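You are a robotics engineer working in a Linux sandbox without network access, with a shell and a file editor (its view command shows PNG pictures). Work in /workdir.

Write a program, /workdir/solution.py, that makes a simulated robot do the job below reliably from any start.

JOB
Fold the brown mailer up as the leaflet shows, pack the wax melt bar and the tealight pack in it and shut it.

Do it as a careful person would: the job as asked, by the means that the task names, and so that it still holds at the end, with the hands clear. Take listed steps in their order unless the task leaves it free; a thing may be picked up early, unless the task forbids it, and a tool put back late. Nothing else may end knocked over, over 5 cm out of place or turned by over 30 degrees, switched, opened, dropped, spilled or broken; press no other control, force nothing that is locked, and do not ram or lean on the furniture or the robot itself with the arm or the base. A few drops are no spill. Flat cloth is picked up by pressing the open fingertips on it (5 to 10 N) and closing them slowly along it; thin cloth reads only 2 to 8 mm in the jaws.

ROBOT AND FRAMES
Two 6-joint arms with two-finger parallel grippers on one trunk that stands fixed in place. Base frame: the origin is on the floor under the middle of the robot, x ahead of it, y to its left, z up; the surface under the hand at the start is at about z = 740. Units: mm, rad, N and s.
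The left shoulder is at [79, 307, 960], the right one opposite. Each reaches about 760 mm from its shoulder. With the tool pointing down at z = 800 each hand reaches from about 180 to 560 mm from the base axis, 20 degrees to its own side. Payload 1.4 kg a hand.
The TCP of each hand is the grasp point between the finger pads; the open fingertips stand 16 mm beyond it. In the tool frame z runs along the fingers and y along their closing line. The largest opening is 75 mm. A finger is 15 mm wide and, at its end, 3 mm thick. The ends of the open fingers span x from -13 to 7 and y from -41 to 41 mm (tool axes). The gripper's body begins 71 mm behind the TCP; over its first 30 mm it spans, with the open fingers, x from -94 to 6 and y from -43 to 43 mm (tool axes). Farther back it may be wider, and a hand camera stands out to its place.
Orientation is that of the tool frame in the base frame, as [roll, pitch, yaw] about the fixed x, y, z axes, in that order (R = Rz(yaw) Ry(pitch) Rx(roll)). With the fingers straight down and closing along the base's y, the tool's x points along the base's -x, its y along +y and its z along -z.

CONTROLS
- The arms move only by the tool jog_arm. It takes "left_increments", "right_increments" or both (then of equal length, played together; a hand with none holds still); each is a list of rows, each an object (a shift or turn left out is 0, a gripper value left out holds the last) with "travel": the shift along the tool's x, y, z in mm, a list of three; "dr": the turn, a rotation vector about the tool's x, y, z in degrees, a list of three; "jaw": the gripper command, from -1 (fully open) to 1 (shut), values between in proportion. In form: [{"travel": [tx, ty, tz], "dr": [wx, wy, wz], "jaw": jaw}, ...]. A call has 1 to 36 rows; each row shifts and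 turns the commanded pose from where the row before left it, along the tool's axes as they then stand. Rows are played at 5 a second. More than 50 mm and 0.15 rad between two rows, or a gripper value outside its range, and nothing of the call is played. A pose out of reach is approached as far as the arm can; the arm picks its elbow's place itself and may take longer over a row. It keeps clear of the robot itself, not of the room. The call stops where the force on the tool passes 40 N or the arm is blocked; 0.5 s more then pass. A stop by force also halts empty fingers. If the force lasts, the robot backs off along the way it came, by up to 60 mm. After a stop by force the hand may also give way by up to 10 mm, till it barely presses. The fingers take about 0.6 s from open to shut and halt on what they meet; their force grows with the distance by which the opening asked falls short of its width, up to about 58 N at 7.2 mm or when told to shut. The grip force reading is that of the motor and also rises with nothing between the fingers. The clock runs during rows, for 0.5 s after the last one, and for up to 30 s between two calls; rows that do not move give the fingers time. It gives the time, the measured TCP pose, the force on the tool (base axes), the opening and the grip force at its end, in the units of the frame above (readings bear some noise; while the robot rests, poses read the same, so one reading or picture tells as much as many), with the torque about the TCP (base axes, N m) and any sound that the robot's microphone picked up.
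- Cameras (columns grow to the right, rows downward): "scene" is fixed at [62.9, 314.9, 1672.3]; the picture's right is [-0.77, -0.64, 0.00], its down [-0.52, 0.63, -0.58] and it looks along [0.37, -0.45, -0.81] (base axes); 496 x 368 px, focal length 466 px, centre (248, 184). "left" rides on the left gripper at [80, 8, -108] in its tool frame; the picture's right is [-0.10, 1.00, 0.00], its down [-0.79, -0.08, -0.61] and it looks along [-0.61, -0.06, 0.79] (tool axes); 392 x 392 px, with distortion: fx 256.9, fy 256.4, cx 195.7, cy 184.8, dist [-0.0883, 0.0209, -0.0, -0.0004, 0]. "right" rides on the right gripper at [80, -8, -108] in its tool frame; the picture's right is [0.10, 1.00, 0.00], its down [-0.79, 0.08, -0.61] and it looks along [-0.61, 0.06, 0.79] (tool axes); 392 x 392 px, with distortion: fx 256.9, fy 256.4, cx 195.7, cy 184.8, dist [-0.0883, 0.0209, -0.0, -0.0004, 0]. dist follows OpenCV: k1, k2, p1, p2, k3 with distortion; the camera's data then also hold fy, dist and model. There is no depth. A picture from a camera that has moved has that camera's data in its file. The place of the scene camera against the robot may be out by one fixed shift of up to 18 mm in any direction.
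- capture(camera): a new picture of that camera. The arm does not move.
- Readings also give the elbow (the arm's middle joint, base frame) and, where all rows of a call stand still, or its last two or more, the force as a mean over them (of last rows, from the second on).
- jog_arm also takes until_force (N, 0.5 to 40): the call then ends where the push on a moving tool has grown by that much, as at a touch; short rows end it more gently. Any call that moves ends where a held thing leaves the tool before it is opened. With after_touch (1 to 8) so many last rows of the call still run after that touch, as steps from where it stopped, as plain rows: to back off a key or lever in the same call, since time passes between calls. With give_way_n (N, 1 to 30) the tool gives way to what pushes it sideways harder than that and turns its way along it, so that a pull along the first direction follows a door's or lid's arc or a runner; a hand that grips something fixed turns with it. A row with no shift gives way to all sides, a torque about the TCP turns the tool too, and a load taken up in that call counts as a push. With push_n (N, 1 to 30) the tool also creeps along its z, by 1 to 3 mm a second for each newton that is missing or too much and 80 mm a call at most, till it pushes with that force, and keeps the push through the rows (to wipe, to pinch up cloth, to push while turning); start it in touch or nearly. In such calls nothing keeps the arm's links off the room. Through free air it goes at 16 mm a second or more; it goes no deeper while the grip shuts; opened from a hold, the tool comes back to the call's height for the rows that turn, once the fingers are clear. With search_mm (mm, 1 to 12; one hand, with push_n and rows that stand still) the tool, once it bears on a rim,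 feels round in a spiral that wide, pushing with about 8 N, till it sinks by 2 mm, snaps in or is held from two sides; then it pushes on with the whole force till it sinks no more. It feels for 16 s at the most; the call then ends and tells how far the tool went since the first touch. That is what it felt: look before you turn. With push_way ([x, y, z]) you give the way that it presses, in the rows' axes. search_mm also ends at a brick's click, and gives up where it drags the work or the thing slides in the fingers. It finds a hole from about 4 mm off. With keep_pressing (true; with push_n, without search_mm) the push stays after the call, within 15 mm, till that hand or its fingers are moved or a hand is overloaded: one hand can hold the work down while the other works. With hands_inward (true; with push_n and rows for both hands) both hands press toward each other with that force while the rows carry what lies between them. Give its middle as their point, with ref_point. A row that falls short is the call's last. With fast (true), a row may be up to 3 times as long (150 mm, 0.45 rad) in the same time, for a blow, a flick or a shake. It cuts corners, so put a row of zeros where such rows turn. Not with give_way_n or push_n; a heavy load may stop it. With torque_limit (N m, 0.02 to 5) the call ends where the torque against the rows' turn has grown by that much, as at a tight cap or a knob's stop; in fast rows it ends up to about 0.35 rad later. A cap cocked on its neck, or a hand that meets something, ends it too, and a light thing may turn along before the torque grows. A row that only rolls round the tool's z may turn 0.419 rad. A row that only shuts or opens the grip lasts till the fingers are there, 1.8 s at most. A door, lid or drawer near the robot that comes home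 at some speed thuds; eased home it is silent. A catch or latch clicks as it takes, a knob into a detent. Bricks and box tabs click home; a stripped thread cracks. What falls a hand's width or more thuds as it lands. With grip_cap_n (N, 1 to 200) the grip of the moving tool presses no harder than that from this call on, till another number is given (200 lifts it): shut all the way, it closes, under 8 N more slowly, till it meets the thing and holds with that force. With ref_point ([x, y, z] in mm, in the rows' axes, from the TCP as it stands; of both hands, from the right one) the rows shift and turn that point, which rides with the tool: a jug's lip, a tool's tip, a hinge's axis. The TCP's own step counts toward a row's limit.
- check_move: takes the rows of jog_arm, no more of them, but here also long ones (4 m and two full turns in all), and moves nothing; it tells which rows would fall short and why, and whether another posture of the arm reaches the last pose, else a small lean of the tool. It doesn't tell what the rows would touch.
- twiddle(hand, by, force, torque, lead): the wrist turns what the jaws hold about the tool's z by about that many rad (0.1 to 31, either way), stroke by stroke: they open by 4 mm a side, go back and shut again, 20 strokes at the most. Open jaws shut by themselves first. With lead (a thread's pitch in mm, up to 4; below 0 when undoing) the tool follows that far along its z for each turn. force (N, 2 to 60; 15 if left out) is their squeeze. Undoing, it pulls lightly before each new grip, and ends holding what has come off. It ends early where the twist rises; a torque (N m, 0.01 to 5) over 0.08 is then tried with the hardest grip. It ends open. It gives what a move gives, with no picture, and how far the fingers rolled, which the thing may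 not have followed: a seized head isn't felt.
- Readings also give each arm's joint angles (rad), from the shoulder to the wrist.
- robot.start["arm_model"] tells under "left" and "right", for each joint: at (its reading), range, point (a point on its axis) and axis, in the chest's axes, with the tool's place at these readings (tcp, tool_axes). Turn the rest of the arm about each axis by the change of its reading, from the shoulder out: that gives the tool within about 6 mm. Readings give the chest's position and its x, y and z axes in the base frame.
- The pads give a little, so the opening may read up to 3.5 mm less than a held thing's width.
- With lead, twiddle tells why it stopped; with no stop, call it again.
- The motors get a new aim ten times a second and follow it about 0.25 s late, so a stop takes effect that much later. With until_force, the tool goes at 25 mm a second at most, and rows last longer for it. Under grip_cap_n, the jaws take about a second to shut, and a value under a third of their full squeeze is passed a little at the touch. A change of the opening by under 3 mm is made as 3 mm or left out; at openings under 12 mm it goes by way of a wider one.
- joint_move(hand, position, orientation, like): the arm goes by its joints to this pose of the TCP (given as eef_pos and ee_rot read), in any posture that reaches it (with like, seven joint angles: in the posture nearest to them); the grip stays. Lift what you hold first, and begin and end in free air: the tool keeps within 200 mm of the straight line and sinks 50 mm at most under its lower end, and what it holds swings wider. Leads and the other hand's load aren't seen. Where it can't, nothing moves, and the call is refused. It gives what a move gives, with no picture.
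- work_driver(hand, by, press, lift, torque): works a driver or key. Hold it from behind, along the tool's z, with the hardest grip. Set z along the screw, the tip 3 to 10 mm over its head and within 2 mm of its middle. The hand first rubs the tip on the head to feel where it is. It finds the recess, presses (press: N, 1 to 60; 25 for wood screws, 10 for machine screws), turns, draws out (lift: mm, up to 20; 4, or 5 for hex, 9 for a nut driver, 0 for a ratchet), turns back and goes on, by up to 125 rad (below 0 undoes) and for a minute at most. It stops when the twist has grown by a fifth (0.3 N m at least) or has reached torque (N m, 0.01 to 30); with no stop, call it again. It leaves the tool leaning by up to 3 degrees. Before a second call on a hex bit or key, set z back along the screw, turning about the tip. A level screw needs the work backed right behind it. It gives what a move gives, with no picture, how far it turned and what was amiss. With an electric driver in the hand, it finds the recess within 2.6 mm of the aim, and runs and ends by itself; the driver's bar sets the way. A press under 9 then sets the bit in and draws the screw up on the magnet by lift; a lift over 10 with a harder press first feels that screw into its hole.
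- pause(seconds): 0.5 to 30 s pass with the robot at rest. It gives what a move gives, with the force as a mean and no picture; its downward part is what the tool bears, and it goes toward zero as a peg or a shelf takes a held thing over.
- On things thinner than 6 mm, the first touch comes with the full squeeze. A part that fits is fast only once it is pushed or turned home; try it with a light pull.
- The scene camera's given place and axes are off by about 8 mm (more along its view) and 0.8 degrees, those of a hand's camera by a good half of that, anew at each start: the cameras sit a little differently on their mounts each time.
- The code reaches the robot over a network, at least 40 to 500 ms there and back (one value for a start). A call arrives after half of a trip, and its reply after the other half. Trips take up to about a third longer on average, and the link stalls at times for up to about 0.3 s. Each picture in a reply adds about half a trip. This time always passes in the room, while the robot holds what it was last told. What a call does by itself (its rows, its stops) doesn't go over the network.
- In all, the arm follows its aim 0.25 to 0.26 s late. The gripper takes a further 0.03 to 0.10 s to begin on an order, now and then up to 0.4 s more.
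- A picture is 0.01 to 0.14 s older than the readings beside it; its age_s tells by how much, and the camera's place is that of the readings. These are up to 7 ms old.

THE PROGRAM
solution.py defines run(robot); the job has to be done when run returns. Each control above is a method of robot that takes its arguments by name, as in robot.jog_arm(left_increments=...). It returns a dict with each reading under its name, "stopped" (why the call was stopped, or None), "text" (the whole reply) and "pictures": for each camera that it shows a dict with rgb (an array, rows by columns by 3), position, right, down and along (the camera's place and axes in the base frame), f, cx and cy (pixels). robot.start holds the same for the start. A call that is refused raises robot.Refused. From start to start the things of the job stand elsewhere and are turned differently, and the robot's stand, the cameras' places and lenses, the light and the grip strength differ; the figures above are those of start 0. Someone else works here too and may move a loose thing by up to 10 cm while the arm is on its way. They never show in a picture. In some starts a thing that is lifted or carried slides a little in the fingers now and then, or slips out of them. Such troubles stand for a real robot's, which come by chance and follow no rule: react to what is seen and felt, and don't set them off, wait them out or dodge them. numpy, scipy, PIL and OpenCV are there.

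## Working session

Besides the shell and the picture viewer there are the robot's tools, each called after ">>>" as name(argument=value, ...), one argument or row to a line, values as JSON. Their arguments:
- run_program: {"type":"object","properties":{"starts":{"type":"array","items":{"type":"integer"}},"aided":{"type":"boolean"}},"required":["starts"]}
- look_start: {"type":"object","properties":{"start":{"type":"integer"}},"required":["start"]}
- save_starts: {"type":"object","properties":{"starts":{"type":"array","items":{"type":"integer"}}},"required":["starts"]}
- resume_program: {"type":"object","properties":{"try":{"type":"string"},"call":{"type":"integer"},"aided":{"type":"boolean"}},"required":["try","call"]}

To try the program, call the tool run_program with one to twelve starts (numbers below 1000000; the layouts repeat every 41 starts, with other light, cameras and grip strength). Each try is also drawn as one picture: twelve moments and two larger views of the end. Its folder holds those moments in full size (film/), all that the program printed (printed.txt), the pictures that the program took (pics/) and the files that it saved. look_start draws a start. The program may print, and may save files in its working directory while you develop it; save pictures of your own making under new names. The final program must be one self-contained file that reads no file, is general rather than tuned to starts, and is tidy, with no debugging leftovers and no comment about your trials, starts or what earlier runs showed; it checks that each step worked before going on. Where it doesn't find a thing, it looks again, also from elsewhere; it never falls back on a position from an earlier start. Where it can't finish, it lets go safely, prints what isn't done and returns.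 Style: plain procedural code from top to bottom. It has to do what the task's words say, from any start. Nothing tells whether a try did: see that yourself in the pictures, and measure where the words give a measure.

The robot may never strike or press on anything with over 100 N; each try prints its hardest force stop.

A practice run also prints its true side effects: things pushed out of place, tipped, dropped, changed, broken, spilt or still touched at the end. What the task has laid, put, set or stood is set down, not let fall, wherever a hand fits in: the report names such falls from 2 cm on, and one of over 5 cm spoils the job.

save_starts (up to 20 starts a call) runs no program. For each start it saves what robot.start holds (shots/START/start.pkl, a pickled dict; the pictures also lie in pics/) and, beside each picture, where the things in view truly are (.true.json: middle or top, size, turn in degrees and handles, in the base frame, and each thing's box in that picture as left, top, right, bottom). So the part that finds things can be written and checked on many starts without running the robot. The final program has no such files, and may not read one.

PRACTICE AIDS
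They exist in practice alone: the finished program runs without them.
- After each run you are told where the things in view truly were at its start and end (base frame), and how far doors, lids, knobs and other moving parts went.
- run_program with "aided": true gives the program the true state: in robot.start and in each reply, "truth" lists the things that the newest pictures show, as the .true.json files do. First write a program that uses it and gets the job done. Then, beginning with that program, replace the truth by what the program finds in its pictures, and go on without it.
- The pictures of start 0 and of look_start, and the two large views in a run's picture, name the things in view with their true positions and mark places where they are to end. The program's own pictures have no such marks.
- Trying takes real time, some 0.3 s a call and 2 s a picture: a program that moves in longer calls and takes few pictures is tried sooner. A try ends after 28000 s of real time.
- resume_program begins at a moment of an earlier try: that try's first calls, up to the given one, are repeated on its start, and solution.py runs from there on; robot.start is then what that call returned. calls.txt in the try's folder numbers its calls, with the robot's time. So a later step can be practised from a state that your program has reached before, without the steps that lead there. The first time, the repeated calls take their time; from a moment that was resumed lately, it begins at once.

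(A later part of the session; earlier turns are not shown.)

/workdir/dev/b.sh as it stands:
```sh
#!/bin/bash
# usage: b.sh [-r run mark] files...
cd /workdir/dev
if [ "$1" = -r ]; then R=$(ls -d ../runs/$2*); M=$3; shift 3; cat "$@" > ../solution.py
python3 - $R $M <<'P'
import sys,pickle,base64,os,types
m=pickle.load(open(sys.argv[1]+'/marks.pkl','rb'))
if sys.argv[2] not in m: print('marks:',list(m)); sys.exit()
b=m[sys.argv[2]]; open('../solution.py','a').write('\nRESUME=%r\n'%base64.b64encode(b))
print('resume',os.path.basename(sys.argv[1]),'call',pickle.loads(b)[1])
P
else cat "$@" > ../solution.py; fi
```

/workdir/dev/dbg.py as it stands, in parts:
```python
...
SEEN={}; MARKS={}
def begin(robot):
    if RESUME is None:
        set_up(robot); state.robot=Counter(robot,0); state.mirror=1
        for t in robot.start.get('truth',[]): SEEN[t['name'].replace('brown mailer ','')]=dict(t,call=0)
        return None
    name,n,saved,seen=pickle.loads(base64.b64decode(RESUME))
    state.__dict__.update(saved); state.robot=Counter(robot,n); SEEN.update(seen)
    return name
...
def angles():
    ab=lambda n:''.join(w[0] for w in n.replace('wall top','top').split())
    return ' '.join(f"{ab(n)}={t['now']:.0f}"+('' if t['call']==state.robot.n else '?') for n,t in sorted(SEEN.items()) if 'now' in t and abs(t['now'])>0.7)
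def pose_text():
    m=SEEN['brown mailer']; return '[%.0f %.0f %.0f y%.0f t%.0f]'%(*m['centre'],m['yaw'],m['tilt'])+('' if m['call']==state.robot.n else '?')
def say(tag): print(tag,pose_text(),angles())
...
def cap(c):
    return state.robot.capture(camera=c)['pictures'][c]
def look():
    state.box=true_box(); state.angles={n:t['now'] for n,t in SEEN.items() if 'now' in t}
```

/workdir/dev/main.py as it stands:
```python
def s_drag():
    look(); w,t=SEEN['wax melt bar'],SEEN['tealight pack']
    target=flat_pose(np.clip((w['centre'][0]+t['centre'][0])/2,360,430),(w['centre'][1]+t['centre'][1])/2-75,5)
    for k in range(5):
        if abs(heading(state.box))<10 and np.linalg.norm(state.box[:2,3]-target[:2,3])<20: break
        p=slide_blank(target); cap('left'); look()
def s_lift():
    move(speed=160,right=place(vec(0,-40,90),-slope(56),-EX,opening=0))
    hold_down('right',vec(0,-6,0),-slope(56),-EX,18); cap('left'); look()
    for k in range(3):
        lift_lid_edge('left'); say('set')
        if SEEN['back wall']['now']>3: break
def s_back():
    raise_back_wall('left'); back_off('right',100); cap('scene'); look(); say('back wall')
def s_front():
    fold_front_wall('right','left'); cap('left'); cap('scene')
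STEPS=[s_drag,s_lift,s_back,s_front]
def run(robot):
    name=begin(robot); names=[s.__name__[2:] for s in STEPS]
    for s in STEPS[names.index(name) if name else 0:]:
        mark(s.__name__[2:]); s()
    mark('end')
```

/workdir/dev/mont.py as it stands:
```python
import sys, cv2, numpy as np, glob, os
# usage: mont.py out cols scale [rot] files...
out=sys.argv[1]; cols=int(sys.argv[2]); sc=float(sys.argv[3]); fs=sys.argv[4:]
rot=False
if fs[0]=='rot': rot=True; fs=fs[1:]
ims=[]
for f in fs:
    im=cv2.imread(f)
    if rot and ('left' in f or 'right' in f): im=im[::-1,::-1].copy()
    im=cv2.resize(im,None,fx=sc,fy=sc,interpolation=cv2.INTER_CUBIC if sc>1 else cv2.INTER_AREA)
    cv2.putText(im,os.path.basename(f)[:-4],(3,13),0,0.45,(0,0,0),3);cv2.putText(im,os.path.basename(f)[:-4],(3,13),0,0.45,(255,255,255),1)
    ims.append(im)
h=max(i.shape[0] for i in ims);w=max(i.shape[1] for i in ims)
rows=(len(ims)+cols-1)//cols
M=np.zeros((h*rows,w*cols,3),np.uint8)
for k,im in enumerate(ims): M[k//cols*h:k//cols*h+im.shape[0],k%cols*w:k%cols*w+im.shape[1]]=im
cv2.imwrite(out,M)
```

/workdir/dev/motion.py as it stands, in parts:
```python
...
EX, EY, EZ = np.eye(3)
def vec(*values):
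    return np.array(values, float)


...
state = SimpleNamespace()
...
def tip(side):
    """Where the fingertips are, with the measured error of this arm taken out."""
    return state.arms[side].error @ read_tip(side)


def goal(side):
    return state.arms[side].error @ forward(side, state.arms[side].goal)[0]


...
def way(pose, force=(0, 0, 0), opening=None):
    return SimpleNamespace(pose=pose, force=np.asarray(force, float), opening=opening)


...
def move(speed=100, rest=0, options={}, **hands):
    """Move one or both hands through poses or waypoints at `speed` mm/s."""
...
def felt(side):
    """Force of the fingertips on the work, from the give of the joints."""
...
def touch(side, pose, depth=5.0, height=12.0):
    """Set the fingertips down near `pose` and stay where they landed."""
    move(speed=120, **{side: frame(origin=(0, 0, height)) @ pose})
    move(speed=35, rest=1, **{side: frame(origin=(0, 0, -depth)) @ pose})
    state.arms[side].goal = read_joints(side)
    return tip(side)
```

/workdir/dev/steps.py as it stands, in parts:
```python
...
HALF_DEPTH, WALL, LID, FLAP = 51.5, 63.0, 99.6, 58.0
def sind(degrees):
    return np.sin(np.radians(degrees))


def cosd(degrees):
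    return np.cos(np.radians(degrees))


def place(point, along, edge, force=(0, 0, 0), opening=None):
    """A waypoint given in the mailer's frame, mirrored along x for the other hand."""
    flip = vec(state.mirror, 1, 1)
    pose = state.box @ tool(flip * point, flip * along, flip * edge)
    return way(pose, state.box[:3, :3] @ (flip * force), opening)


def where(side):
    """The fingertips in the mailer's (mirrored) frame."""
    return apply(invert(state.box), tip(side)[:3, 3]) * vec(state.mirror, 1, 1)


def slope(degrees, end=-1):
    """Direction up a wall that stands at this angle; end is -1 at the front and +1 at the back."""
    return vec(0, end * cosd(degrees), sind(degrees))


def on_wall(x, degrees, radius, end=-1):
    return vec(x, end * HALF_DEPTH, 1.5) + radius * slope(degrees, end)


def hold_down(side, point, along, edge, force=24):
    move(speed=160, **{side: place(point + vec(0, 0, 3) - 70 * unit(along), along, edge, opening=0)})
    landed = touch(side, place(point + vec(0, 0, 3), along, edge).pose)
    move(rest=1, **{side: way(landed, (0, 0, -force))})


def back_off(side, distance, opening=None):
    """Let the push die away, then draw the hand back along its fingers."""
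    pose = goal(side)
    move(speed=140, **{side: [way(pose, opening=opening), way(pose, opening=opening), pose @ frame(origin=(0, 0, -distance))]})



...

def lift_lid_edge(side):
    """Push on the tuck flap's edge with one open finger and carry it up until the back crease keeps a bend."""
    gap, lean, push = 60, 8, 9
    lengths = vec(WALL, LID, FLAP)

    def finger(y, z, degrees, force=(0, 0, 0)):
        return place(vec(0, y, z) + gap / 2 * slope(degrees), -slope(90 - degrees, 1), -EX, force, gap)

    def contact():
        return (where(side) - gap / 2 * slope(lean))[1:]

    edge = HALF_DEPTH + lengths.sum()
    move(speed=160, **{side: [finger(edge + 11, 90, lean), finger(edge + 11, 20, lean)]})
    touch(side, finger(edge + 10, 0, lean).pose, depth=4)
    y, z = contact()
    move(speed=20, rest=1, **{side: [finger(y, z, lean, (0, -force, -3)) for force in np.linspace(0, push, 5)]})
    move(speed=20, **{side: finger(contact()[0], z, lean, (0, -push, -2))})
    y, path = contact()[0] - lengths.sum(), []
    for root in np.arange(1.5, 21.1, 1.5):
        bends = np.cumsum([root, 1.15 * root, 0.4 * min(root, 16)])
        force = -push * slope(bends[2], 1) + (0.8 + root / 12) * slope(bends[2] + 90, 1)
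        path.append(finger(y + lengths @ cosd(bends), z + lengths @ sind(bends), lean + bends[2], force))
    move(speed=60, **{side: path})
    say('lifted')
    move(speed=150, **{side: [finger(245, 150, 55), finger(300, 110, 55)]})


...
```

>>> run_program(
  starts=[35,34,9],
  aided=true,
)

```text
start 35: the program crashed; ended at 122 s after 63 calls; force stops 0; side effects: wax melts is still touched; picture: runs/033_start35/film.png
truly, at the start (base frame, mm): brown mailer middle [486.0, 11.0, 741.0], turned -92.0 degrees; wax melt bar middle [470.0, 294.0, 749.0], turned -107.0 degrees; brown mailer inside top [490.0, 10.0, 743.0], turned -92.0 degrees; tealight pack middle [482.0, -339.0, 749.0], turned -95.0 degrees; brown mailer left front ear middle [407.0, 120.0, 741.0], turned to -0.0 degrees (shut 90.0, open 0.0); brown mailer front wall middle [403.0, 13.0, 741.0], turned to 0.0 degrees (shut 90.0, open 0.0); brown mailer left outer wall middle [489.0, 130.0, 741.0], turned to -0.0 degrees (shut 90.0, open 0.0); brown mailer left wall top middle [490.0, 165.0, 741.0], turned to -0.0 degrees (shut 90.0, open 0.0); brown mailer left inner wall middle [491.0, 199.0, 741.0], turned to -0.0 degrees (shut 90.0, open 0.0); brown mailer right front ear middle [401.0, -95.0, 741.0], turned to -0.0 degrees (shut 90.0, open 0.0); brown mailer left back ear middle [570.0, 116.0, 741.0], turned to 0.0 degrees (shut 90.0, open 0.0); brown mailer back wall middle [569.0, 8.0, 741.0], turned to -0.0 degrees (shut 90.0, open 0.0); brown mailer right outer wall middle [482.0, -109.0, 741.0], turned to -0.0 degrees (shut 90.0, open 0.0); brown mailer right wall top middle [481.0, -144.0, 741.0], turned to -0.0 degrees (shut 90.0, open 0.0); brown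 mailer right back ear middle [564.0, -99.0, 741.0], turned to 0.0 degrees (shut 90.0, open 0.0); brown mailer right inner wall middle [480.0, -178.0, 741.0], turned to -0.0 degrees (shut 90.0, open 0.0)
truly, at the end (base frame, mm): brown mailer middle [421.0, -100.0, 742.0], turned -5.0 degrees; wax melt bar middle [461.0, 263.0, 749.0], turned -106.0 degrees; brown mailer inside top [421.0, -96.0, 743.0], turned -5.0 degrees; tealight pack middle [482.0, -339.0, 749.0], turned -95.0 degrees; brown mailer front wall middle [413.0, -182.0, 742.0], turned to 0.0 degrees (shut 90.0, open 0.0); brown mailer right front ear middle [521.0, -191.0, 742.0], turned to 0.0 degrees (shut 90.0, open 0.0); brown mailer right outer wall middle [540.0, -110.0, 742.0], turned to -0.0 degrees (shut 90.0, open 0.0); brown mailer left front ear middle [306.0, -172.0, 742.0], turned to 0.0 degrees (shut 90.0, open 0.0); brown mailer lid middle [431.0, 16.0, 818.0], turned to 53.9 degrees (shut 90.0, open 0.0); brown mailer back wall middle [427.0, -20.0, 755.0], turned to 26.1 degrees (shut 90.0, open 0.0); brown mailer right wall top middle [575.0, -113.0, 741.0], turned to -0.0 degrees (shut 90.0, open 0.0); brown mailer tuck flap middle [432.0, 30.0, 895.0], turned to -0.9 degrees (shut 90.0, open 0.0); brown mailer right lid wing middle [530.0, 8.0, 818.0], turned to 0.0 degrees (shut 90.0, open 0.0); brown mailer left outer wall middle [301.0, -90.0, 742.0], turned to 0.1 degrees (shut 90.0, open 0.0); brown mailer right back ear middle [534.0, -31.0, 755.0], turned to 0.0 degrees (shut 90.0, open 0.0); brown mailer right inner wall middle [609.0, -116.0, 741.0], turned to 0.0 degrees (shut 90.0, open 0.0)
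truly, parts that move: brown mailer left front ear turns from 90 (shut) to 0 (open) degrees: -0 at the start, -0 to -0 on the way, 0 at the end; brown mailer front wall turns from 90 (shut) to 0 (open) degrees: 0 at the start, 0 to 0.1 on the way, 0 at the end; brown mailer left outer wall turns from 90 (shut) to 0 (open) degrees: -0 at the start, -0 to 0.1 on the way, 0.1 at the end; brown mailer left wall top turns from 90 (shut) to 0 (open) degrees: -0 at the start, -0 to 0.1 on the way, 0.1 at the end; brown mailer left inner wall turns from 90 (shut) to 0 (open) degrees: -0 at the start, -0 to -0 on the way, -0 at the end; brown mailer right front ear turns from 90 (shut) to 0 (open) degrees: -0 at the start, -0 to -0 on the way, 0 at the end; brown mailer left back ear turns from 90 (shut) to 0 (open) degrees: 0 at the start, 0 to 0.1 on the way, 0.1 at the end; brown mailer back wall turns from 90 (shut) to 0 (open) degrees: -0 at the start, -0 to 60.7 on the way, 26.1 at the end
lifted [419 -95 741 y-5 t0] bw=4 l=41 tf=8
set [419 -95 741 y-5 t0] l=12
lifted [419 -95 741 y-5 t0] bw=13 l=34 tf=2
set [419 -95 741 y-5 t0] l=10 tf=1
lifted [419 -95 741 y-5 t0] bw=13 l=34 tf=2
set [419 -95 741 y-5 t0] l=10 tf=1
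peak l goal [-0.  26.1 49.2] err [-3.1  7.5 31. ] felt [  3.5 -15.6 -10.8] [419 -97 741 y-4 t0] bw=61 l=92 tf=-12
back wall [419 -97 741 y-4 t0] bw=26 l=54 tf=-1
flap [421 -100 742 y-5 t0] bw=26 l=54 tf=-1
tilted [421 -100 742 y-5 t0] bw=26 l=54 tf=-1
front [421 -100 742 y-5 t0] bw=26 l=54 tf=-1
STOP stopped in row 7 (left hand): the arm was blocked; the commanded pose is now the measured one
Traceback (most recent call last):
  File "solution.py", line 471, in run
    mark(s.__name__[2:]); s()
                          ~^^
  File "solution.py", line 466, in s_front
    fold_front_wall('right','left'); cap('left'); cap('scene')
    ~~~~~~~~~~~~~~~^^^^^^^^^^^^^^^^
  File "solution.py", line 444, in fold_front_wall
    move(speed=120, **{other: [flap_pinch(192, 50), flap_pinch(192, 50), flap_pinch(192, 50), flap_pinch(255, 50)]})
    ~~~~^^^^^^^^^^^^^^^^^^^^^^^^^^^^^^^^^^^^^^^^^^^^^^^^^^^^^^^^^^^^^^^^^^^^^^^^^^^^^^^^^^^^^^^^^^^^^^^^^^^^^^^^^^^^
  File "solution.py", line 217, in move
    return play({side: part + [part[-1]] * rest for side, part in rows.items()}, **options)
  File "solution.py", line 194, in play
    if STRICT: raise Trouble(fault)
               ^^^^^^^^^^^^^^^^^^^^
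<run_path>.Trouble: stopped in row 7 (left hand): the arm was blocked; the commanded pose is now the measured one

start 34: the program ran to its end; ended at 137 s after 68 calls; force stops 0; side effects: none; picture: runs/033_start34/film.png
truly, at the start (base frame, mm): brown mailer middle [362.0, -123.0, 741.0], turned -9.0 degrees; wax melt bar middle [370.0, 265.0, 749.0], turned -115.0 degrees; brown mailer inside top [363.0, -119.0, 743.0], turned -9.0 degrees; tealight pack middle [404.0, -362.0, 749.0], turned -70.0 degrees; brown mailer left lid wing middle [289.0, 55.0, 741.0], turned to 0.0 degrees (shut 90.0, open 0.0); brown mailer left back ear middle [268.0, -26.0, 741.0], turned to 0.0 degrees (shut 90.0, open 0.0); brown mailer lid middle [387.0, 40.0, 741.0], turned to -0.0 degrees (shut 90.0, open 0.0); brown mailer back wall middle [375.0, -41.0, 741.0], turned to -0.0 degrees (shut 90.0, open 0.0); brown mailer left outer wall middle [244.0, -104.0, 741.0], turned to -0.0 degrees (shut 90.0, open 0.0); brown mailer left wall top middle [209.0, -99.0, 741.0], turned to -0.0 degrees (shut 90.0, open 0.0); brown mailer tuck flap middle [399.0, 117.0, 741.0], turned to -0.0 degrees (shut 90.0, open 0.0); brown mailer left inner wall middle [176.0, -94.0, 741.0], turned to -0.0 degrees (shut 90.0, open 0.0); brown mailer right lid wing middle [486.0, 24.0, 741.0], turned to 0.0 degrees (shut 90.0, open 0.0); brown mailer left front ear middle [244.0, -187.0, 741.0], turned to -0.0 degrees (shut 90.0, open 0.0); brown mailer right back ear middle [481.0, -59.0, 741.0], turned to 0.0 degrees (shut 90.0, open 0.0); brown mailer front wall middle [350.0, -204.0, 741.0], turned to 0.0 degrees (shut 90.0, open 0.0)
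truly, at the end (base frame, mm): brown mailer middle [367.0, -125.0, 742.0], turned -7.0 degrees; wax melt bar middle [370.0, 265.0, 749.0], turned -115.0 degrees; brown mailer inside top [368.0, -121.0, 743.0], turned -7.0 degrees; tealight pack middle [404.0, -362.0, 749.0], turned -70.0 degrees; brown mailer front wall middle [360.0, -191.0, 769.0], turned to 60.8 degrees (shut 90.0, open 0.0); brown mailer right front ear middle [467.0, -203.0, 768.0], turned to -0.0 degrees (shut 90.0, open 0.0); brown mailer tuck flap middle [388.0, 54.0, 883.0], turned to 1.0 degrees (shut 90.0, open 0.0); brown mailer right outer wall middle [487.0, -138.0, 742.0], turned to 0.1 degrees (shut 90.0, open 0.0); brown mailer left front ear middle [253.0, -178.0, 768.0], turned to -0.0 degrees (shut 90.0, open 0.0); brown mailer back wall middle [376.0, -52.0, 765.0], turned to 47.7 degrees (shut 90.0, open 0.0); brown mailer right wall top middle [521.0, -142.0, 742.0], turned to -0.0 degrees (shut 90.0, open 0.0); brown mailer right back ear middle [482.0, -66.0, 764.0], turned to 0.0 degrees (shut 90.0, open 0.0); brown mailer left outer wall middle [248.0, -111.0, 742.0], turned to 0.4 degrees (shut 90.0, open 0.0); brown mailer lid middle [382.0, 2.0, 825.0], turned to -0.2 degrees (shut 90.0, open 0.0); brown mailer right inner wall middle [555.0, -146.0, 742.0], turned to -0.0 degrees (shut 90.0, open 0.0); brown mailer right lid wing middle [481.0, -9.0, 825.0], turned to -0.0 degrees (shut 90.0, open 0.0)
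truly, parts that move: brown mailer left lid wing turns from 90 (shut) to 0 (open) degrees: 0 at the start, 0 to 0 on the way, -0 at the end; brown mailer left back ear turns from 90 (shut) to 0 (open) degrees: 0 at the start, 0 to 0 on the way, 0 at the end; brown mailer lid turns from 90 (shut) to 0 (open) degrees: -0 at the start, -1.3 to 13 on the way, -0.2 at the end; brown mailer back wall turns from 90 (shut) to 0 (open) degrees: -0 at the start, -0 to 116.7 on the way, 47.7 at the end; brown mailer left outer wall turns from 90 (shut) to 0 (open) degrees: -0 at the start, -0.5 to 0.5 on the way, 0.4 at the end; brown mailer left wall top turns from 90 (shut) to 0 (open) degrees: -0 at the start, -1.2 to -0 on the way, -0.9 at the end; brown mailer tuck flap turns from 90 (shut) to 0 (open) degrees: -0 at the start, -0 to 4.4 on the way, 1 at the end; brown mailer left inner wall turns from 90 (shut) to 0 (open) degrees: -0 at the start, -0 to -0 on the way, -0 at the end
lifted [368 -122 741 y-6 t0] tf=1
set [368 -122 741 y-6 t0] tf=1
lifted [368 -122 741 y-6 t0] bw=25 l=13 tf=4
set [368 -122 741 y-6 t0] bw=5 l=-1 tf=1
peak l goal [-0.  26.1 49.2] err [ 0.2 -2.9  1.5] felt [ 0.5 -5.9 -3.3] [368 -122 741 y-6 t0] bw=117 l=1 tf=1
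back wall [368 -121 741 y-6 t0] bw=53 l=1 tf=1
flap [371 -122 771 y-7 t34] bw=48 lt=-1? tf=1
tilted [371 -122 771 y-7 t34] bw=48 lt=-1? tf=1
front [372 -122 771 y-7 t34] bw=48 lt=-1? tf=1
peak r goal [ 30.  -39.   23.2] err [ -3.    4.4 -11.8] felt [ 0.7  0.  -5.3] [370 -113 741 y-6 t0] bw=47 fw=119 lt=-1? tf=1
rest [367 -125 742 y-7 t0] bw=48 fw=61 lt=-1? tf=1

start 9: the program ran to its end; ended at 129 s after 63 calls; force stops 0; side effects: none; picture: runs/033_start9/film.png
truly, at the start (base frame, mm): brown mailer middle [360.0, -29.0, 741.0], turned -89.0 degrees; wax melt bar middle [401.0, 260.0, 749.0], turned -82.0 degrees; brown mailer inside top [364.0, -29.0, 743.0], turned -89.0 degrees; tealight pack middle [421.0, -362.0, 749.0], turned -75.0 degrees; brown mailer left front ear middle [277.0, 77.0, 741.0], turned to -0.0 degrees (shut 90.0, open 0.0); brown mailer front wall middle [277.0, -30.0, 741.0], turned to 0.0 degrees (shut 90.0, open 0.0); brown mailer left outer wall middle [359.0, 91.0, 741.0], turned to -0.0 degrees (shut 90.0, open 0.0); brown mailer left wall top middle [358.0, 126.0, 741.0], turned to -0.0 degrees (shut 90.0, open 0.0); brown mailer left inner wall middle [358.0, 159.0, 741.0], turned to -0.0 degrees (shut 90.0, open 0.0); brown mailer left back ear middle [440.0, 79.0, 741.0], turned to 0.0 degrees (shut 90.0, open 0.0); brown mailer right front ear middle [280.0, -138.0, 741.0], turned to -0.0 degrees (shut 90.0, open 0.0); brown mailer back wall middle [443.0, -28.0, 741.0], turned to -0.0 degrees (shut 90.0, open 0.0); brown mailer right outer wall middle [362.0, -149.0, 741.0], turned to -0.0 degrees (shut 90.0, open 0.0); brown mailer left lid wing middle [523.0, 73.0, 741.0], turned to 0.0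 degrees (shut 90.0, open 0.0); brown mailer right wall top middle [362.0, -184.0, 741.0], turned to -0.0 degrees (shut 90.0, open 0.0); brown mailer right back ear middle [443.0, -136.0, 741.0], turned to 0.0 degrees (shut 90.0, open 0.0)
truly, at the end (base frame, mm): brown mailer middle [412.0, 12.0, 779.0], turned 4.0 degrees; wax melt bar middle [406.0, 317.0, 749.0], turned -86.0 degrees; brown mailer inside top [412.0, 16.0, 777.0], turned 4.0 degrees; tealight pack middle [421.0, -362.0, 749.0], turned -75.0 degrees; brown mailer front wall middle [416.0, -45.0, 839.0], turned to 0.1 degrees (shut 90.0, open 0.0); brown mailer left front ear middle [309.0, -52.0, 839.0], turned to 0.1 degrees (shut 90.0, open 0.0); brown mailer right front ear middle [523.0, -36.0, 839.0], turned to 0.0 degrees (shut 90.0, open 0.0); brown mailer left outer wall middle [292.0, 3.0, 779.0], turned to 0.3 degrees (shut 90.0, open 0.0); brown mailer lid middle [400.0, 160.0, 742.0], turned to 0.4 degrees (shut 90.0, open 0.0); brown mailer right outer wall middle [532.0, 21.0, 779.0], turned to 0.1 degrees (shut 90.0, open 0.0); brown mailer back wall middle [407.0, 79.0, 742.0], turned to 46.1 degrees (shut 90.0, open 0.0); brown mailer left wall top middle [257.0, 0.0, 780.0], turned to -0.1 degrees (shut 90.0, open 0.0); brown mailer right lid wing middle [500.0, 168.0, 742.0], turned to 0.0 degrees (shut 90.0, open 0.0); brown mailer tuck flap middle [394.0, 237.0, 742.0], turned to 0.9 degrees (shut 90.0, open 0.0); brown mailer right back ear middle [514.0, 86.0, 742.0], turned to 0.1 degrees (shut 90.0, open 0.0); brown mailer right wall top middle [566.0, 24.0, 779.0], turned to -0.1 degrees (shut 90.0, open 0.0)
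truly, parts that move: brown mailer left front ear turns from 90 (shut) to 0 (open) degrees: -0 at the start, -0 to 0.1 on the way, 0.1 at the end; brown mailer front wall turns from 90 (shut) to 0 (open) degrees: 0 at the start, 0 to 0.1 on the way, 0.1 at the end; brown mailer left outer wall turns from 90 (shut) to 0 (open) degrees: -0 at the start, -0 to 0.3 on the way, 0.3 at the end; brown mailer left wall top turns from 90 (shut) to 0 (open) degrees: -0 at the start, -0.1 to -0 on the way, -0.1 at the end; brown mailer left inner wall turns from 90 (shut) to 0 (open) degrees: -0 at the start, -0 to -0 on the way, -0 at the end; brown mailer left back ear turns from 90 (shut) to 0 (open) degrees: 0 at the start, 0 to 0.1 on the way, 0.1 at the end; brown mailer right front ear turns from 90 (shut) to 0 (open) degrees: -0 at the start, -0 to -0 on the way, 0 at the end; brown mailer back wall turns from 90 (shut) to 0 (open) degrees: -0 at the start, -0 to 113.3 on the way, 46.1 at the end
lifted [394 -121 741 y-7 t0] 
set [394 -121 741 y-7 t0] 
lifted [394 -121 741 y-7 t0] bw=26 l=14 tf=5
set [394 -121 741 y-7 t0] bw=6 l=-2
peak l goal [-0.  26.1 49.2] err [-1.9 -5.   0.5] felt [ 0.4 -4.5 -2.7] [394 -121 741 y-7 t0] bw=113 l=2 tf=1
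back wall [394 -121 741 y-7 t0] bw=51 tf=1
flap [401 -114 781 y-10 t50] bw=49 tf=1
tilted [401 -114 781 y-10 t50] bw=49 tf=1
front [401 -114 781 y-10 t50] bw=49 tf=1
peak r goal [ 30.  -39.   23.2] err [  4.4   8.8 -22.1] felt [-0.3  0.1 -2.3] [412 11 779 y5 t47] bw=46 tf=1?
rest [412 12 779 y4 t46] bw=46 tf=1
```

```bash
cd /workdir/dev; cat > e18.py <<'E'
def run(robot):
    begin(robot); look()
    move(speed=160,left=place(vec(0,60,130),-slope(75,1),-EX,opening=0),right=place(vec(0,-150,80),-slope(45),-EX,opening=0))
    hold_down('left',vec(0,33,0),-slope(75,1),-EX,16); cap('right')
    def finger(a,f=0,r=50): return place(on_wall(0,a,r)-5*slope(a+90),-slope(40),-EX,f*slope(a+90),0)
    for peak,hold in ((118,0),(118,20),(135,0),(150,0),(165,0),(180,0)):
        move(speed=80,right=[finger(45)]+[finger(a,a/25) for a in np.linspace(60,peak,8)]); p=SEEN['front wall']['now']; f=felt('right')
        if hold: state.reply=state.robot.pause(seconds=hold); print('held',SEEN['front wall']['now'])
        move(speed=80,right=[finger(a) for a in np.linspace(peak-10,40,8)]); print(peak,p,f,'->',angles(),pose_text())
E
./b.sh -r 033_start34 end motion.py dbg.py steps.py e18.py
```

```text
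resume 033_start34 call 68
```

>>> resume_program(
  try="033_start34",
  call=68,
  aided=true,
)

```text
start 34: the program ran to its end; ended at 199 s after 19 calls; force stops 0; side effects: order box is still touched; picture: runs/034_start34/film.png
truly, at the start (base frame, mm): brown mailer middle [362.0, -123.0, 741.0], turned -9.0 degrees; wax melt bar middle [370.0, 265.0, 749.0], turned -115.0 degrees; brown mailer inside top [363.0, -119.0, 743.0], turned -9.0 degrees; tealight pack middle [404.0, -362.0, 749.0], turned -70.0 degrees; brown mailer left lid wing middle [289.0, 55.0, 741.0], turned to 0.0 degrees (shut 90.0, open 0.0); brown mailer left back ear middle [268.0, -26.0, 741.0], turned to 0.0 degrees (shut 90.0, open 0.0); brown mailer lid middle [387.0, 40.0, 741.0], turned to -0.0 degrees (shut 90.0, open 0.0); brown mailer back wall middle [375.0, -41.0, 741.0], turned to -0.0 degrees (shut 90.0, open 0.0); brown mailer left outer wall middle [244.0, -104.0, 741.0], turned to -0.0 degrees (shut 90.0, open 0.0); brown mailer left wall top middle [209.0, -99.0, 741.0], turned to -0.0 degrees (shut 90.0, open 0.0); brown mailer tuck flap middle [399.0, 117.0, 741.0], turned to -0.0 degrees (shut 90.0, open 0.0); brown mailer left inner wall middle [176.0, -94.0, 741.0], turned to -0.0 degrees (shut 90.0, open 0.0); brown mailer right lid wing middle [486.0, 24.0, 741.0], turned to 0.0 degrees (shut 90.0, open 0.0); brown mailer left front ear middle [244.0, -187.0, 741.0], turned to -0.0 degrees (shut 90.0, open 0.0); brown mailer right back ear middle [481.0, -59.0, 741.0], turned to 0.0 degrees (shut 90.0, open 0.0); brown mailer front wall middle [350.0, -204.0, 741.0], turned to 0.0 degrees (shut 90.0, open 0.0)
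truly, at the end (base frame, mm): brown mailer middle [367.0, -124.0, 741.0], turned -7.0 degrees; wax melt bar middle [370.0, 265.0, 749.0], turned -115.0 degrees; brown mailer inside top [368.0, -120.0, 743.0], turned -7.0 degrees; tealight pack middle [404.0, -362.0, 749.0], turned -70.0 degrees; brown mailer back wall middle [376.0, -52.0, 765.0], turned to 47.6 degrees (shut 90.0, open 0.0); brown mailer front wall middle [361.0, -178.0, 773.0], turned to 86.2 degrees (shut 90.0, open 0.0); brown mailer lid middle [382.0, 3.0, 825.0], turned to -0.2 degrees (shut 90.0, open 0.0); brown mailer right back ear middle [482.0, -65.0, 764.0], turned to 0.0 degrees (shut 90.0, open 0.0); brown mailer left front ear middle [257.0, -178.0, 771.0], turned to -33.8 degrees (shut 90.0, open 0.0); brown mailer right front ear middle [463.0, -202.0, 771.0], turned to -33.8 degrees (shut 90.0, open 0.0); brown mailer left back ear middle [269.0, -41.0, 764.0], turned to 0.0 degrees (shut 90.0, open 0.0); brown mailer right outer wall middle [487.0, -138.0, 742.0], turned to 0.0 degrees (shut 90.0, open 0.0); brown mailer left outer wall middle [248.0, -111.0, 742.0], turned to 0.4 degrees (shut 90.0, open 0.0); brown mailer right lid wing middle [481.0, -9.0, 825.0], turned to -0.0 degrees (shut 90.0, open 0.0); brown mailer left lid wing middle [283.0, 14.0, 825.0], turned to -0.0 degrees (shut 90.0, open 0.0); brown mailer right wall top middle [521.0, -142.0, 742.0], turned to -0.0 degrees (shut 90.0, open 0.0)
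truly, parts that move: brown mailer left lid wing turns from 90 (shut) to 0 (open) degrees: 0 at the start, 0 to 0 on the way, -0 at the end; brown mailer left back ear turns from 90 (shut) to 0 (open) degrees: 0 at the start, 0 to 0 on the way, 0 at the end; brown mailer lid turns from 90 (shut) to 0 (open) degrees: -0 at the start, -1.3 to 13 on the way, -0.2 at the end; brown mailer back wall turns from 90 (shut) to 0 (open) degrees: -0 at the start, -0 to 116.7 on the way, 47.6 at the end; brown mailer left outer wall turns from 90 (shut) to 0 (open) degrees: -0 at the start, -0.5 to 0.5 on the way, 0.4 at the end; brown mailer left wall top turns from 90 (shut) to 0 (open) degrees: -0 at the start, -1.2 to -0 on the way, -0.8 at the end; brown mailer tuck flap turns from 90 (shut) to 0 (open) degrees: -0 at the start, -0 to 4.4 on the way, 1 at the end; brown mailer left inner wall turns from 90 (shut) to 0 (open) degrees: -0 at the start, -0 to -0 on the way, -0 at the end
118 115.7 [ 1.   4.5 -3.5] -> bw=48 fw=63 lt=-1? tf=1? [367 -125 741 y-7 t0]
held 118.6
118 116.5 [ 0.6  4.3 -3.7] -> bw=48 fw=70 lt=-1? tf=1? [367 -124 741 y-7 t0]
135 133.9 [ 0.8  2.8 -3.8] -> bw=48 fw=73 lt=-1? tf=1? [367 -124 741 y-7 t0]
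150 139.3 [  2.3   8.4 -10. ] -> bw=48 fw=77 lt=-1? tf=1? [367 -124 741 y-7 t0]
165 145.7 [  2.7  11.1 -15.1] -> bw=48 fw=82 lfe=-12 lt=-1? rfe=-12 tf=1? [367 -124 741 y-7 t0]
180 150.3 [  4.6  13.8 -19.4] -> bw=48 fw=86 lfe=-34 lt=-1? rfe=-34 tf=1? [367 -124 741 y-7 t0]
```

```bash
cd /workdir/dev; python3 - <<'E'
s=open('e18.py').read()
s=s.replace("((118,0),(118,20),(135,0),(150,0),(165,0),(180,0))","((130,0),(130,0),(130,0),(130,5),(130,10),(130,30),(130,60),(130,120))")
s=s.replace("        if hold: state.reply=state.robot.pause(seconds=hold); print('held',SEEN['front wall']['now'])\n","        for k in range(-(-hold//30)): state.reply=state.robot.pause(seconds=min(hold,30))\n        p=(hold,p,SEEN['front wall']['now'])\n")
s=s.replace("'->',angles(),pose_text())","'->',SEEN['front wall']['now'])")
open('e18.py','w').write(s)
E
./b.sh -r 033_start34 end motion.py dbg.py steps.py e18.py
```

```text
resume 033_start34 call 68
```

>>> resume_program(
  try="033_start34",
  call=68,
  aided=true,
)

```text
start 34: the program ran to its end; ended at 422 s after 31 calls; force stops 0; side effects: order box is still touched; picture: runs/035_start34/film.png
truly, at the start (base frame, mm): brown mailer middle [362.0, -123.0, 741.0], turned -9.0 degrees; wax melt bar middle [370.0, 265.0, 749.0], turned -115.0 degrees; brown mailer inside top [363.0, -119.0, 743.0], turned -9.0 degrees; tealight pack middle [404.0, -362.0, 749.0], turned -70.0 degrees; brown mailer left lid wing middle [289.0, 55.0, 741.0], turned to 0.0 degrees (shut 90.0, open 0.0); brown mailer left back ear middle [268.0, -26.0, 741.0], turned to 0.0 degrees (shut 90.0, open 0.0); brown mailer lid middle [387.0, 40.0, 741.0], turned to -0.0 degrees (shut 90.0, open 0.0); brown mailer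 back wall middle [375.0, -41.0, 741.0], turned to -0.0 degrees (shut 90.0, open 0.0); brown mailer left outer wall middle [244.0, -104.0, 741.0], turned to -0.0 degrees (shut 90.0, open 0.0); brown mailer left wall top middle [209.0, -99.0, 741.0], turned to -0.0 degrees (shut 90.0, open 0.0); brown mailer tuck flap middle [399.0, 117.0, 741.0], turned to -0.0 degrees (shut 90.0, open 0.0); brown mailer left inner wall middle [176.0, -94.0, 741.0], turned to -0.0 degrees (shut 90.0, open 0.0); brown mailer right lid wing middle [486.0, 24.0, 741.0], turned to 0.0 degrees (shut 90.0, open 0.0); brown mailer left front ear middle [244.0, -187.0, 741.0], turned to -0.0 degrees (shut 90.0, open 0.0); brown mailer right back ear middle [481.0, -59.0, 741.0], turned to 0.0 degrees (shut 90.0, open 0.0); brown mailer front wall middle [350.0, -204.0, 741.0], turned to 0.0 degrees (shut 90.0, open 0.0)
truly, at the end (base frame, mm): brown mailer middle [368.0, -124.0, 741.0], turned -7.0 degrees; wax melt bar middle [370.0, 265.0, 749.0], turned -115.0 degrees; brown mailer inside top [368.0, -120.0, 743.0], turned -7.0 degrees; tealight pack middle [404.0, -362.0, 749.0], turned -70.0 degrees; brown mailer back wall middle [376.0, -52.0, 765.0], turned to 47.7 degrees (shut 90.0, open 0.0); brown mailer front wall middle [361.0, -182.0, 772.0], turned to 78.6 degrees (shut 90.0, open 0.0); brown mailer lid middle [382.0, 3.0, 825.0], turned to -0.2 degrees (shut 90.0, open 0.0); brown mailer right back ear middle [483.0, -65.0, 764.0], turned to 0.0 degrees (shut 90.0, open 0.0); brown mailer left back ear middle [269.0, -41.0, 764.0], turned to 0.0 degrees (shut 90.0, open 0.0); brown mailer left front ear middle [254.0, -169.0, 771.0], turned to -0.3 degrees (shut 90.0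, open 0.0); brown mailer right front ear middle [468.0, -194.0, 771.0], turned to -0.0 degrees (shut 90.0, open 0.0); brown mailer right outer wall middle [487.0, -138.0, 742.0], turned to 0.0 degrees (shut 90.0, open 0.0); brown mailer left outer wall middle [248.0, -111.0, 742.0], turned to 0.4 degrees (shut 90.0, open 0.0); brown mailer right lid wing middle [482.0, -9.0, 825.0], turned to -0.0 degrees (shut 90.0, open 0.0); brown mailer left lid wing middle [283.0, 14.0, 825.0], turned to -0.0 degrees (shut 90.0, open 0.0); brown mailer right wall top middle [522.0, -142.0, 742.0], turned to -0.1 degrees (shut 90.0, open 0.0)
truly, parts that move: brown mailer left lid wing turns from 90 (shut) to 0 (open) degrees: 0 at the start, 0 to 0 on the way, -0 at the end; brown mailer left back ear turns from 90 (shut) to 0 (open) degrees: 0 at the start, 0 to 0 on the way, 0 at the end; brown mailer lid turns from 90 (shut) to 0 (open) degrees: -0 at the start, -0.2 to -0 on the way, -0.2 at the end; brown mailer back wall turns from 90 (shut) to 0 (open) degrees: -0 at the start, -0 to 47.7 on the way, 47.7 at the end; brown mailer left outer wall turns from 90 (shut) to 0 (open) degrees: -0 at the start, -0 to 0.4 on the way, 0.4 at the end; brown mailer left wall top turns from 90 (shut) to 0 (open) degrees: -0 at the start, -0.9 to -0 on the way, -0.8 at the end; brown mailer tuck flap turns from 90 (shut) to 0 (open) degrees: -0 at the start, -0 to 1 on the way, 1 at the end; brown mailer left inner wall turns from 90 (shut) to 0 (open) degrees: -0 at the start, -0 to -0 on the way, -0 at the end
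130 (0, 127.7, 127.7) [ 1.   4.3 -4.4] -> 66.1
130 (0, 127.5, 127.5) [ 0.7  4.1 -4.5] -> 69.0
130 (0, 128.3, 128.3) [ 0.5  3.1 -3.6] -> 71.2
130 (5, 127.7, 129.2) [ 1.   3.9 -4.4] -> 75.9
130 (10, 128.9, 130.1) [ 0.9  2.9 -3.3] -> 77.0
130 (30, 129.1, 131.6) [ 0.8  2.7 -3.4] -> 78.0
130 (60, 128.8, 131.7) [ 0.8  2.7 -3.4] -> 78.2
130 (120, 128.6, 132.4) [ 0.9  3.  -4. ] -> 78.6
```

```bash
cd /workdir/dev; python3 - <<'E'
s=open('steps.py').read()
s=s[:s.index("def lift_lid_edge")]
s+='''def lift_lid_edge(side, push, top):
    """Push on the tuck flap's edge with one open finger and carry it up by friction."""
    gap, lean = 60, 8
    lengths = vec(WALL, LID, FLAP)

    def finger(y, z, degrees, force=(0, 0, 0)):
        return place(vec(0, y, z) + gap / 2 * slope(degrees), -slope(90 - degrees, 1), -EX, force, gap)

    def contact():
        return (where(side) - gap / 2 * slope(lean))[1:]

    edge = HALF_DEPTH + lengths.sum()
    move(speed=160, **{side: [finger(edge + 12, max(contact()[1], 40), lean), finger(edge + 11, 20, lean)]})
    touch(side, finger(edge + 10, 0, lean).pose, depth=4)
    y, z = contact()
    move(speed=20, rest=1, **{side: [finger(y, z, lean, (0, -force, -3)) for force in np.linspace(0, 8, 5)]})
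    move(speed=20, **{side: finger(contact()[0], z, lean, (0, -push, -2))})
    y, path = contact()[0] - lengths.sum(), []
    for root in np.arange(1.5, top + 0.1, 1.5):
        bends = np.cumsum([root, 1.15 * root, 0.4 * min(root, 16)])
        force = -push * slope(bends[2], 1) + (0.8 + root / 12) * slope(bends[2] + 90, 1)
        point = vec(y + lengths @ cosd(bends), z + lengths @ sind(bends))
        path.append(finger(*point, lean + bends[2], force))
    move(speed=60, rest=top // 3, **{side: path})
    say('lifted')
    move(speed=150, **{side: finger(*point + vec(32, 0), lean + bends[2])})


def scoop(radius, degrees, end, force=0.0, elevation=35):
    """Closed fingers that come from behind the lid, at a place measured from the front or back crease."""
    point = vec(0, end * HALF_DEPTH, 1.5) + radius * slope(degrees, 1)
    return place(point, -slope(elevation, 1), -EX, force * slope(degrees + 90, 1), 0)


def reach_under_lid(side):
    move(speed=140, **{side: [scoop(260, 22, 1), scoop(250, 8, 1), scoop(240, 0.5, 1)]})
    move(speed=50, **{side: scoop(208, 0.5, 1)})


def start_front_crease(side, holder):
    """With the front wall held on the table, swing the rest of the blank up about the front crease."""
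    hold_down(holder, vec(0, -78, 0), -slope(50), -EX, 16)
    reach_under_lid(side)
    move(speed=110, **{side: [scoop(300, 10, -1, 1), scoop(290, 22, -1, 1), scoop(270, 33, -1, 1), scoop(200, 48, -1, 1),
                              scoop(130, 58, -1, 1.5), scoop(82, 64, -1, 2.5)]})
    say('in')
    move(speed=60, rest=8, **{side: scoop(80, 80, -1, 3)})
    say('up'); cap('scene')
    move(speed=110, **{side: [scoop(90, 55, -1), scoop(150, 35, -1), scoop(300, 15, -1), scoop(380, 14, -1)]})
    say('left')
    move(speed=30, **{holder: [way(goal(holder)), place(on_wall(0, 50, 30) + vec(0, 0, 4), -slope(60), -EX)]})
    move(speed=120, **{holder: [place(vec(0, -85, 85), -slope(60), -EX), place(vec(0, -150, 70), -slope(45), -EX)]})


def bend_wall(side, end, start, peak, hold=8):
    """Push the front or back wall over from outside and keep it there while the crease sets."""
    def finger(degrees, force=0.0):
        point = on_wall(0, degrees, 47, end) - 5 * slope(degrees + 90, end)
        return place(point, -slope(38, end), -EX, force * slope(degrees + 90, end), 0)

    force = peak / 25
    move(speed=70, **{side: [finger(a, force * a / peak) for a in np.linspace(start, peak, 8)]})
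    for _ in range(2):
        behind = (goal(side) - tip(side))[:3, 3] @ state.box[:3, :3] @ slope(peak + 90, end)
        say('behind %.1f' % behind)
        force += np.clip(0.25 * behind, -3, 3)
        move(rest=int(hold * 2), **{side: finger(peak, force)})
    say('peak')
    move(speed=80, **{side: [finger(a) for a in np.linspace(peak - 10, 45, 6)]})
    say('rest')


def front_pinch(degrees, radius, x=0, lean=0, force=(0, 0, 0), opening=None):
    along = -cosd(lean) * slope(degrees) + sind(lean) * EX
    return place(on_wall(x, degrees, radius), along, -EX, force, opening)
'''
open('steps.py','w').write(s)
s=open('main.py').read()
a=s.index("def s_lift"); b=s.index("def run")
s=s[:a]+'''def s_lift():
    move(speed=160,right=place(vec(0,-40,90),-slope(56),-EX,opening=0),left=place(vec(0,255,100),-slope(82,1),-EX,opening=60))
    hold_down('right',vec(0,-6,0),-slope(56),-EX,16); cap('left'); look()
    for k in range(3):
        lift_lid_edge('left',5,9)
        lift_lid_edge('left',7.5,21); say('set')
        if SEEN['back wall']['now']+SEEN['lid']['now']>3: break
    back_off('right',40)
def s_crease():
    start_front_crease('left','right'); cap('right'); look(); say('crease')
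def s_front():
    move(speed=160,left=[place(vec(0,330,200),-slope(50,1),-EX),place(vec(0,70,170),-slope(75,1),-EX)])
    hold_down('left',vec(0,30,0),-slope(75,1),-EX,16); cap('right'); look()
    move(speed=100,right=[place(vec(0,-135,20),-slope(38),-EX,opening=0),place(vec(0,-100,8),-slope(38),-EX)])
    bend_wall('right',-1,25,105)
    state.kappa=SEEN['front wall']['now']/105; print('kappa',state.kappa)
    bend_wall('right',-1,55,min(133,86/state.kappa))
    back_off('left',150); back_off('right',50)
def s_back():
    cap('right'); look()
    move(speed=160,right=[place(vec(0,-110,130),-slope(55),-EX),place(vec(0,-45,100),-slope(66),-EX)],left=[place(vec(0,250,230),-slope(50,1),-EX),place(vec(0,330,150),-slope(35,1),-EX)])
    hold_down('right',vec(0,-10,0),-slope(66),-EX,16); cap('left'); look(); say('held')
    reach_under_lid('left')
    move(speed=100,left=[scoop(203,a,1,1) for a in (12,24,36,48)]+[scoop(150,58,1,1.5),scoop(90,64,1,2),scoop(76,32,1),scoop(50,50,1,1.5)]); say('low')
    bend_wall('left',1,60,min(133,86/state.kappa))
    move(speed=120,left=[scoop(90,25,1),scoop(230,15,1)]); back_off('right',110); cap('scene'); say('back')
STEPS=[s_drag,s_lift,s_crease,s_front,s_back]
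'''+s[b:]
open('main.py','w').write(s)
E
./b.sh -r 033_start34 lift motion.py dbg.py steps.py main.py
```

```text
resume 033_start34 call 25
```

>>> resume_program(
  try="033_start34",
  call=25,
  aided=true,
)

```text
start 34: the program ran to its end; ended at 191 s after 68 calls; force stops 0; side effects: none; picture: runs/036_start34/film.png
truly, at the start (base frame, mm): brown mailer middle [362.0, -123.0, 741.0], turned -9.0 degrees; wax melt bar middle [370.0, 265.0, 749.0], turned -115.0 degrees; brown mailer inside top [363.0, -119.0, 743.0], turned -9.0 degrees; tealight pack middle [404.0, -362.0, 749.0], turned -70.0 degrees; brown mailer left lid wing middle [289.0, 55.0, 741.0], turned to 0.0 degrees (shut 90.0, open 0.0); brown mailer left back ear middle [268.0, -26.0, 741.0], turned to 0.0 degrees (shut 90.0, open 0.0); brown mailer lid middle [387.0, 40.0, 741.0], turned to -0.0 degrees (shut 90.0, open 0.0); brown mailer back wall middle [375.0, -41.0, 741.0], turned to -0.0 degrees (shut 90.0, open 0.0); brown mailer left outer wall middle [244.0, -104.0, 741.0], turned to -0.0 degrees (shut 90.0, open 0.0); brown mailer left wall top middle [209.0, -99.0, 741.0], turned to -0.0 degrees (shut 90.0, open 0.0); brown mailer tuck flap middle [399.0, 117.0, 741.0], turned to -0.0 degrees (shut 90.0, open 0.0); brown mailer left inner wall middle [176.0, -94.0, 741.0], turned to -0.0 degrees (shut 90.0, open 0.0); brown mailer right lid wing middle [486.0, 24.0, 741.0], turned to 0.0 degrees (shut 90.0, open 0.0); brown mailer left front ear middle [244.0, -187.0, 741.0], turned to -0.0 degrees (shut 90.0, open 0.0); brown mailer right back ear middle [481.0, -59.0, 741.0], turned to 0.0 degrees (shut 90.0, open 0.0); brown mailer front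 wall middle [350.0, -204.0, 741.0], turned to 0.0 degrees (shut 90.0, open 0.0)
truly, at the end (base frame, mm): brown mailer middle [374.0, -118.0, 742.0], turned -8.0 degrees; wax melt bar middle [370.0, 265.0, 749.0], turned -115.0 degrees; brown mailer inside top [374.0, -114.0, 743.0], turned -8.0 degrees; tealight pack middle [404.0, -362.0, 749.0], turned -70.0 degrees; brown mailer front wall middle [365.0, -175.0, 772.0], turned to 77.5 degrees (shut 90.0, open 0.0); brown mailer left front ear middle [259.0, -160.0, 771.0], turned to -1.4 degrees (shut 90.0, open 0.0); brown mailer right front ear middle [472.0, -190.0, 771.0], turned to 0.0 degrees (shut 90.0, open 0.0); brown mailer back wall middle [383.0, -53.0, 770.0], turned to 65.0 degrees (shut 90.0, open 0.0); brown mailer lid middle [388.0, -19.0, 844.0], turned to -0.5 degrees (shut 90.0, open 0.0); brown mailer left outer wall middle [255.0, -100.0, 743.0], turned to 2.1 degrees (shut 90.0, open 0.0); brown mailer right outer wall middle [493.0, -135.0, 742.0], turned to 0.2 degrees (shut 90.0, open 0.0); brown mailer left back ear middle [276.0, -38.0, 769.0], turned to -1.4 degrees (shut 90.0, open 0.0); brown mailer tuck flap middle [393.0, 14.0, 914.0], turned to -0.7 degrees (shut 90.0, open 0.0); brown mailer left lid wing middle [289.0, -5.0, 844.0], turned to 0.3 degrees (shut 90.0, open 0.0); brown mailer right back ear middle [489.0, -69.0, 769.0], turned to 0.0 degrees (shut 90.0, open 0.0); brown mailer right lid wing middle [487.0, -33.0, 844.0], turned to 0.0 degrees (shut 90.0, open 0.0)
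truly, parts that move: brown mailer left lid wing turns from 90 (shut) to 0 (open) degrees: 0 at the start, 0 to 0.3 on the way, 0.3 at the end; brown mailer left back ear turns from 90 (shut) to 0 (open) degrees: 0 at the start, -1.5 to 0 on the way, -1.4 at the end; brown mailer lid turns from 90 (shut) to 0 (open) degrees: -0 at the start, -4.7 to 12.9 on the way, -0.5 at the end; brown mailer back wall turns from 90 (shut) to 0 (open) degrees: -0 at the start, -0 to 118.7 on the way, 65 at the end; brown mailer left outer wall turns from 90 (shut) to 0 (open) degrees: -0 at the start, -0 to 3 on the way, 2.1 at the end; brown mailer left wall top turns from 90 (shut) to 0 (open) degrees: -0 at the start, -18.4 to -0 on the way, -3.6 at the end; brown mailer tuck flap turns from 90 (shut) to 0 (open) degrees: -0 at the start, -0.7 to 4.4 on the way, -0.7 at the end; brown mailer left inner wall turns from 90 (shut) to 0 (open) degrees: -0 at the start, -16.3 to -0 on the way, -3.6 at the end
lifted [368 -122 741 y-6 t0] 
lifted [368 -122 741 y-6 t0] bw=27 l=13 tf=4
set [368 -122 741 y-6 t0] bw=6 l=-2 tf=1
in [365 -149 789 y-5 t66] bw=11 fw=66 row=2 tf=1?
up [364 -160 792 y-5 t79] bw=11 fw=79 row=2 tf=1?
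left [364 -158 792 y-5 t77] bw=11 fw=77 liw=-16 lt=-18 row=1 tf=1?
crease [374 -117 751 y-8 t10] bw=10? fw=33 liw=-16? low=3 lt=-5 tf=1
behind -2.7 [374 -118 741 y-8 t0] bw=10 fw=103 lfe=-1 liw=-16? low=3 lt=-4 tf=1?
behind -3.1 [374 -118 741 y-8 t0] bw=10 fw=104 lfe=-1 liw=-16? low=3 lt=-4 tf=1?
peak [374 -118 741 y-8 t0] bw=10 fw=104 lfe=-1 liw=-16? low=3 lt=-4 tf=1?
rest [374 -118 741 y-8 t0] bw=10 fw=60 liw=-16? low=3 lt=-4 tf=1?
kappa 0.5704761904761905
behind -4.6 [374 -117 741 y-8 t0] bw=10 fw=133 lfe=-3 liw=-16? low=2 lt=-4 tf=1?
behind -5.0 [374 -117 741 y-8 t0] bw=10 fw=133 lfe=-3 liw=-16? low=2 lt=-4 tf=1?
peak [374 -117 741 y-8 t0] bw=10 fw=134 lfe=-3 liw=-16? low=2 lt=-4 tf=1?
rest [374 -117 741 y-8 t0] bw=10 fw=79 lfe=-1 liw=-16? low=2 lt=-4 tf=1?
held [374 -118 741 y-8 t0] bw=10 fw=78 lfe=-1 liw=-4? low=2 lt=-4 tf=1
low [374 -118 741 y-8 t0] bw=55 fw=78 lfe=-1 liw=-4? low=2 lt=-4? l=4 tf=1
behind 1.9 [374 -118 741 y-8 t0] bw=117 fw=78 lbe=-1 lfe=-1 liw=-4? low=2 lt=-4? l=-2
behind 1.2 [374 -118 741 y-8 t0] bw=118 fw=78 lbe=-2 lfe=-1 liw=-4? low=2 lt=-4? l=-4
peak [374 -118 741 y-8 t0] bw=119 fw=78 lbe=-2 lfe=-1 liw=-4? low=2 lt=-4? l=-5
rest [374 -118 741 y-8 t0] bw=65 fw=78 lbe=-1 lfe=-1 liw=-4? low=2 lt=-4?
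back [374 -118 742 y-8 t0] bw=65 fw=78 lbe=-1 lfe=-1 liw=-4? low=2 lt=-4?
```

```bash
cd /workdir; ls runs/036_start34/film runs/036_start34/pics | tr '\n' ' '; cd dev; P=../runs/036_start34/pics; python3 mont.py ../v/m.png 3 1 rot $(ls $P/*.png | grep -v /000_ | tail -5)
```

```text
runs/036_start34/film: 00_0s.png 01_18s.png 02_28s.png 03_46s.png 04_65s.png 05_80s.png 06_98s.png 07_109s.png 08_130s.png 09_158s.png 10_179s.png 11_191s.png  runs/036_start34/pics: 034_left.json 034_left.png 041_left.json 041_left.png 072_scene.json 072_scene.png 077_right.json 077_right.png 085_right.json 085_right.png 100_right.json 100_right.png 107_left.json 107_left.png 120_scene.json 120_scene.png 
```

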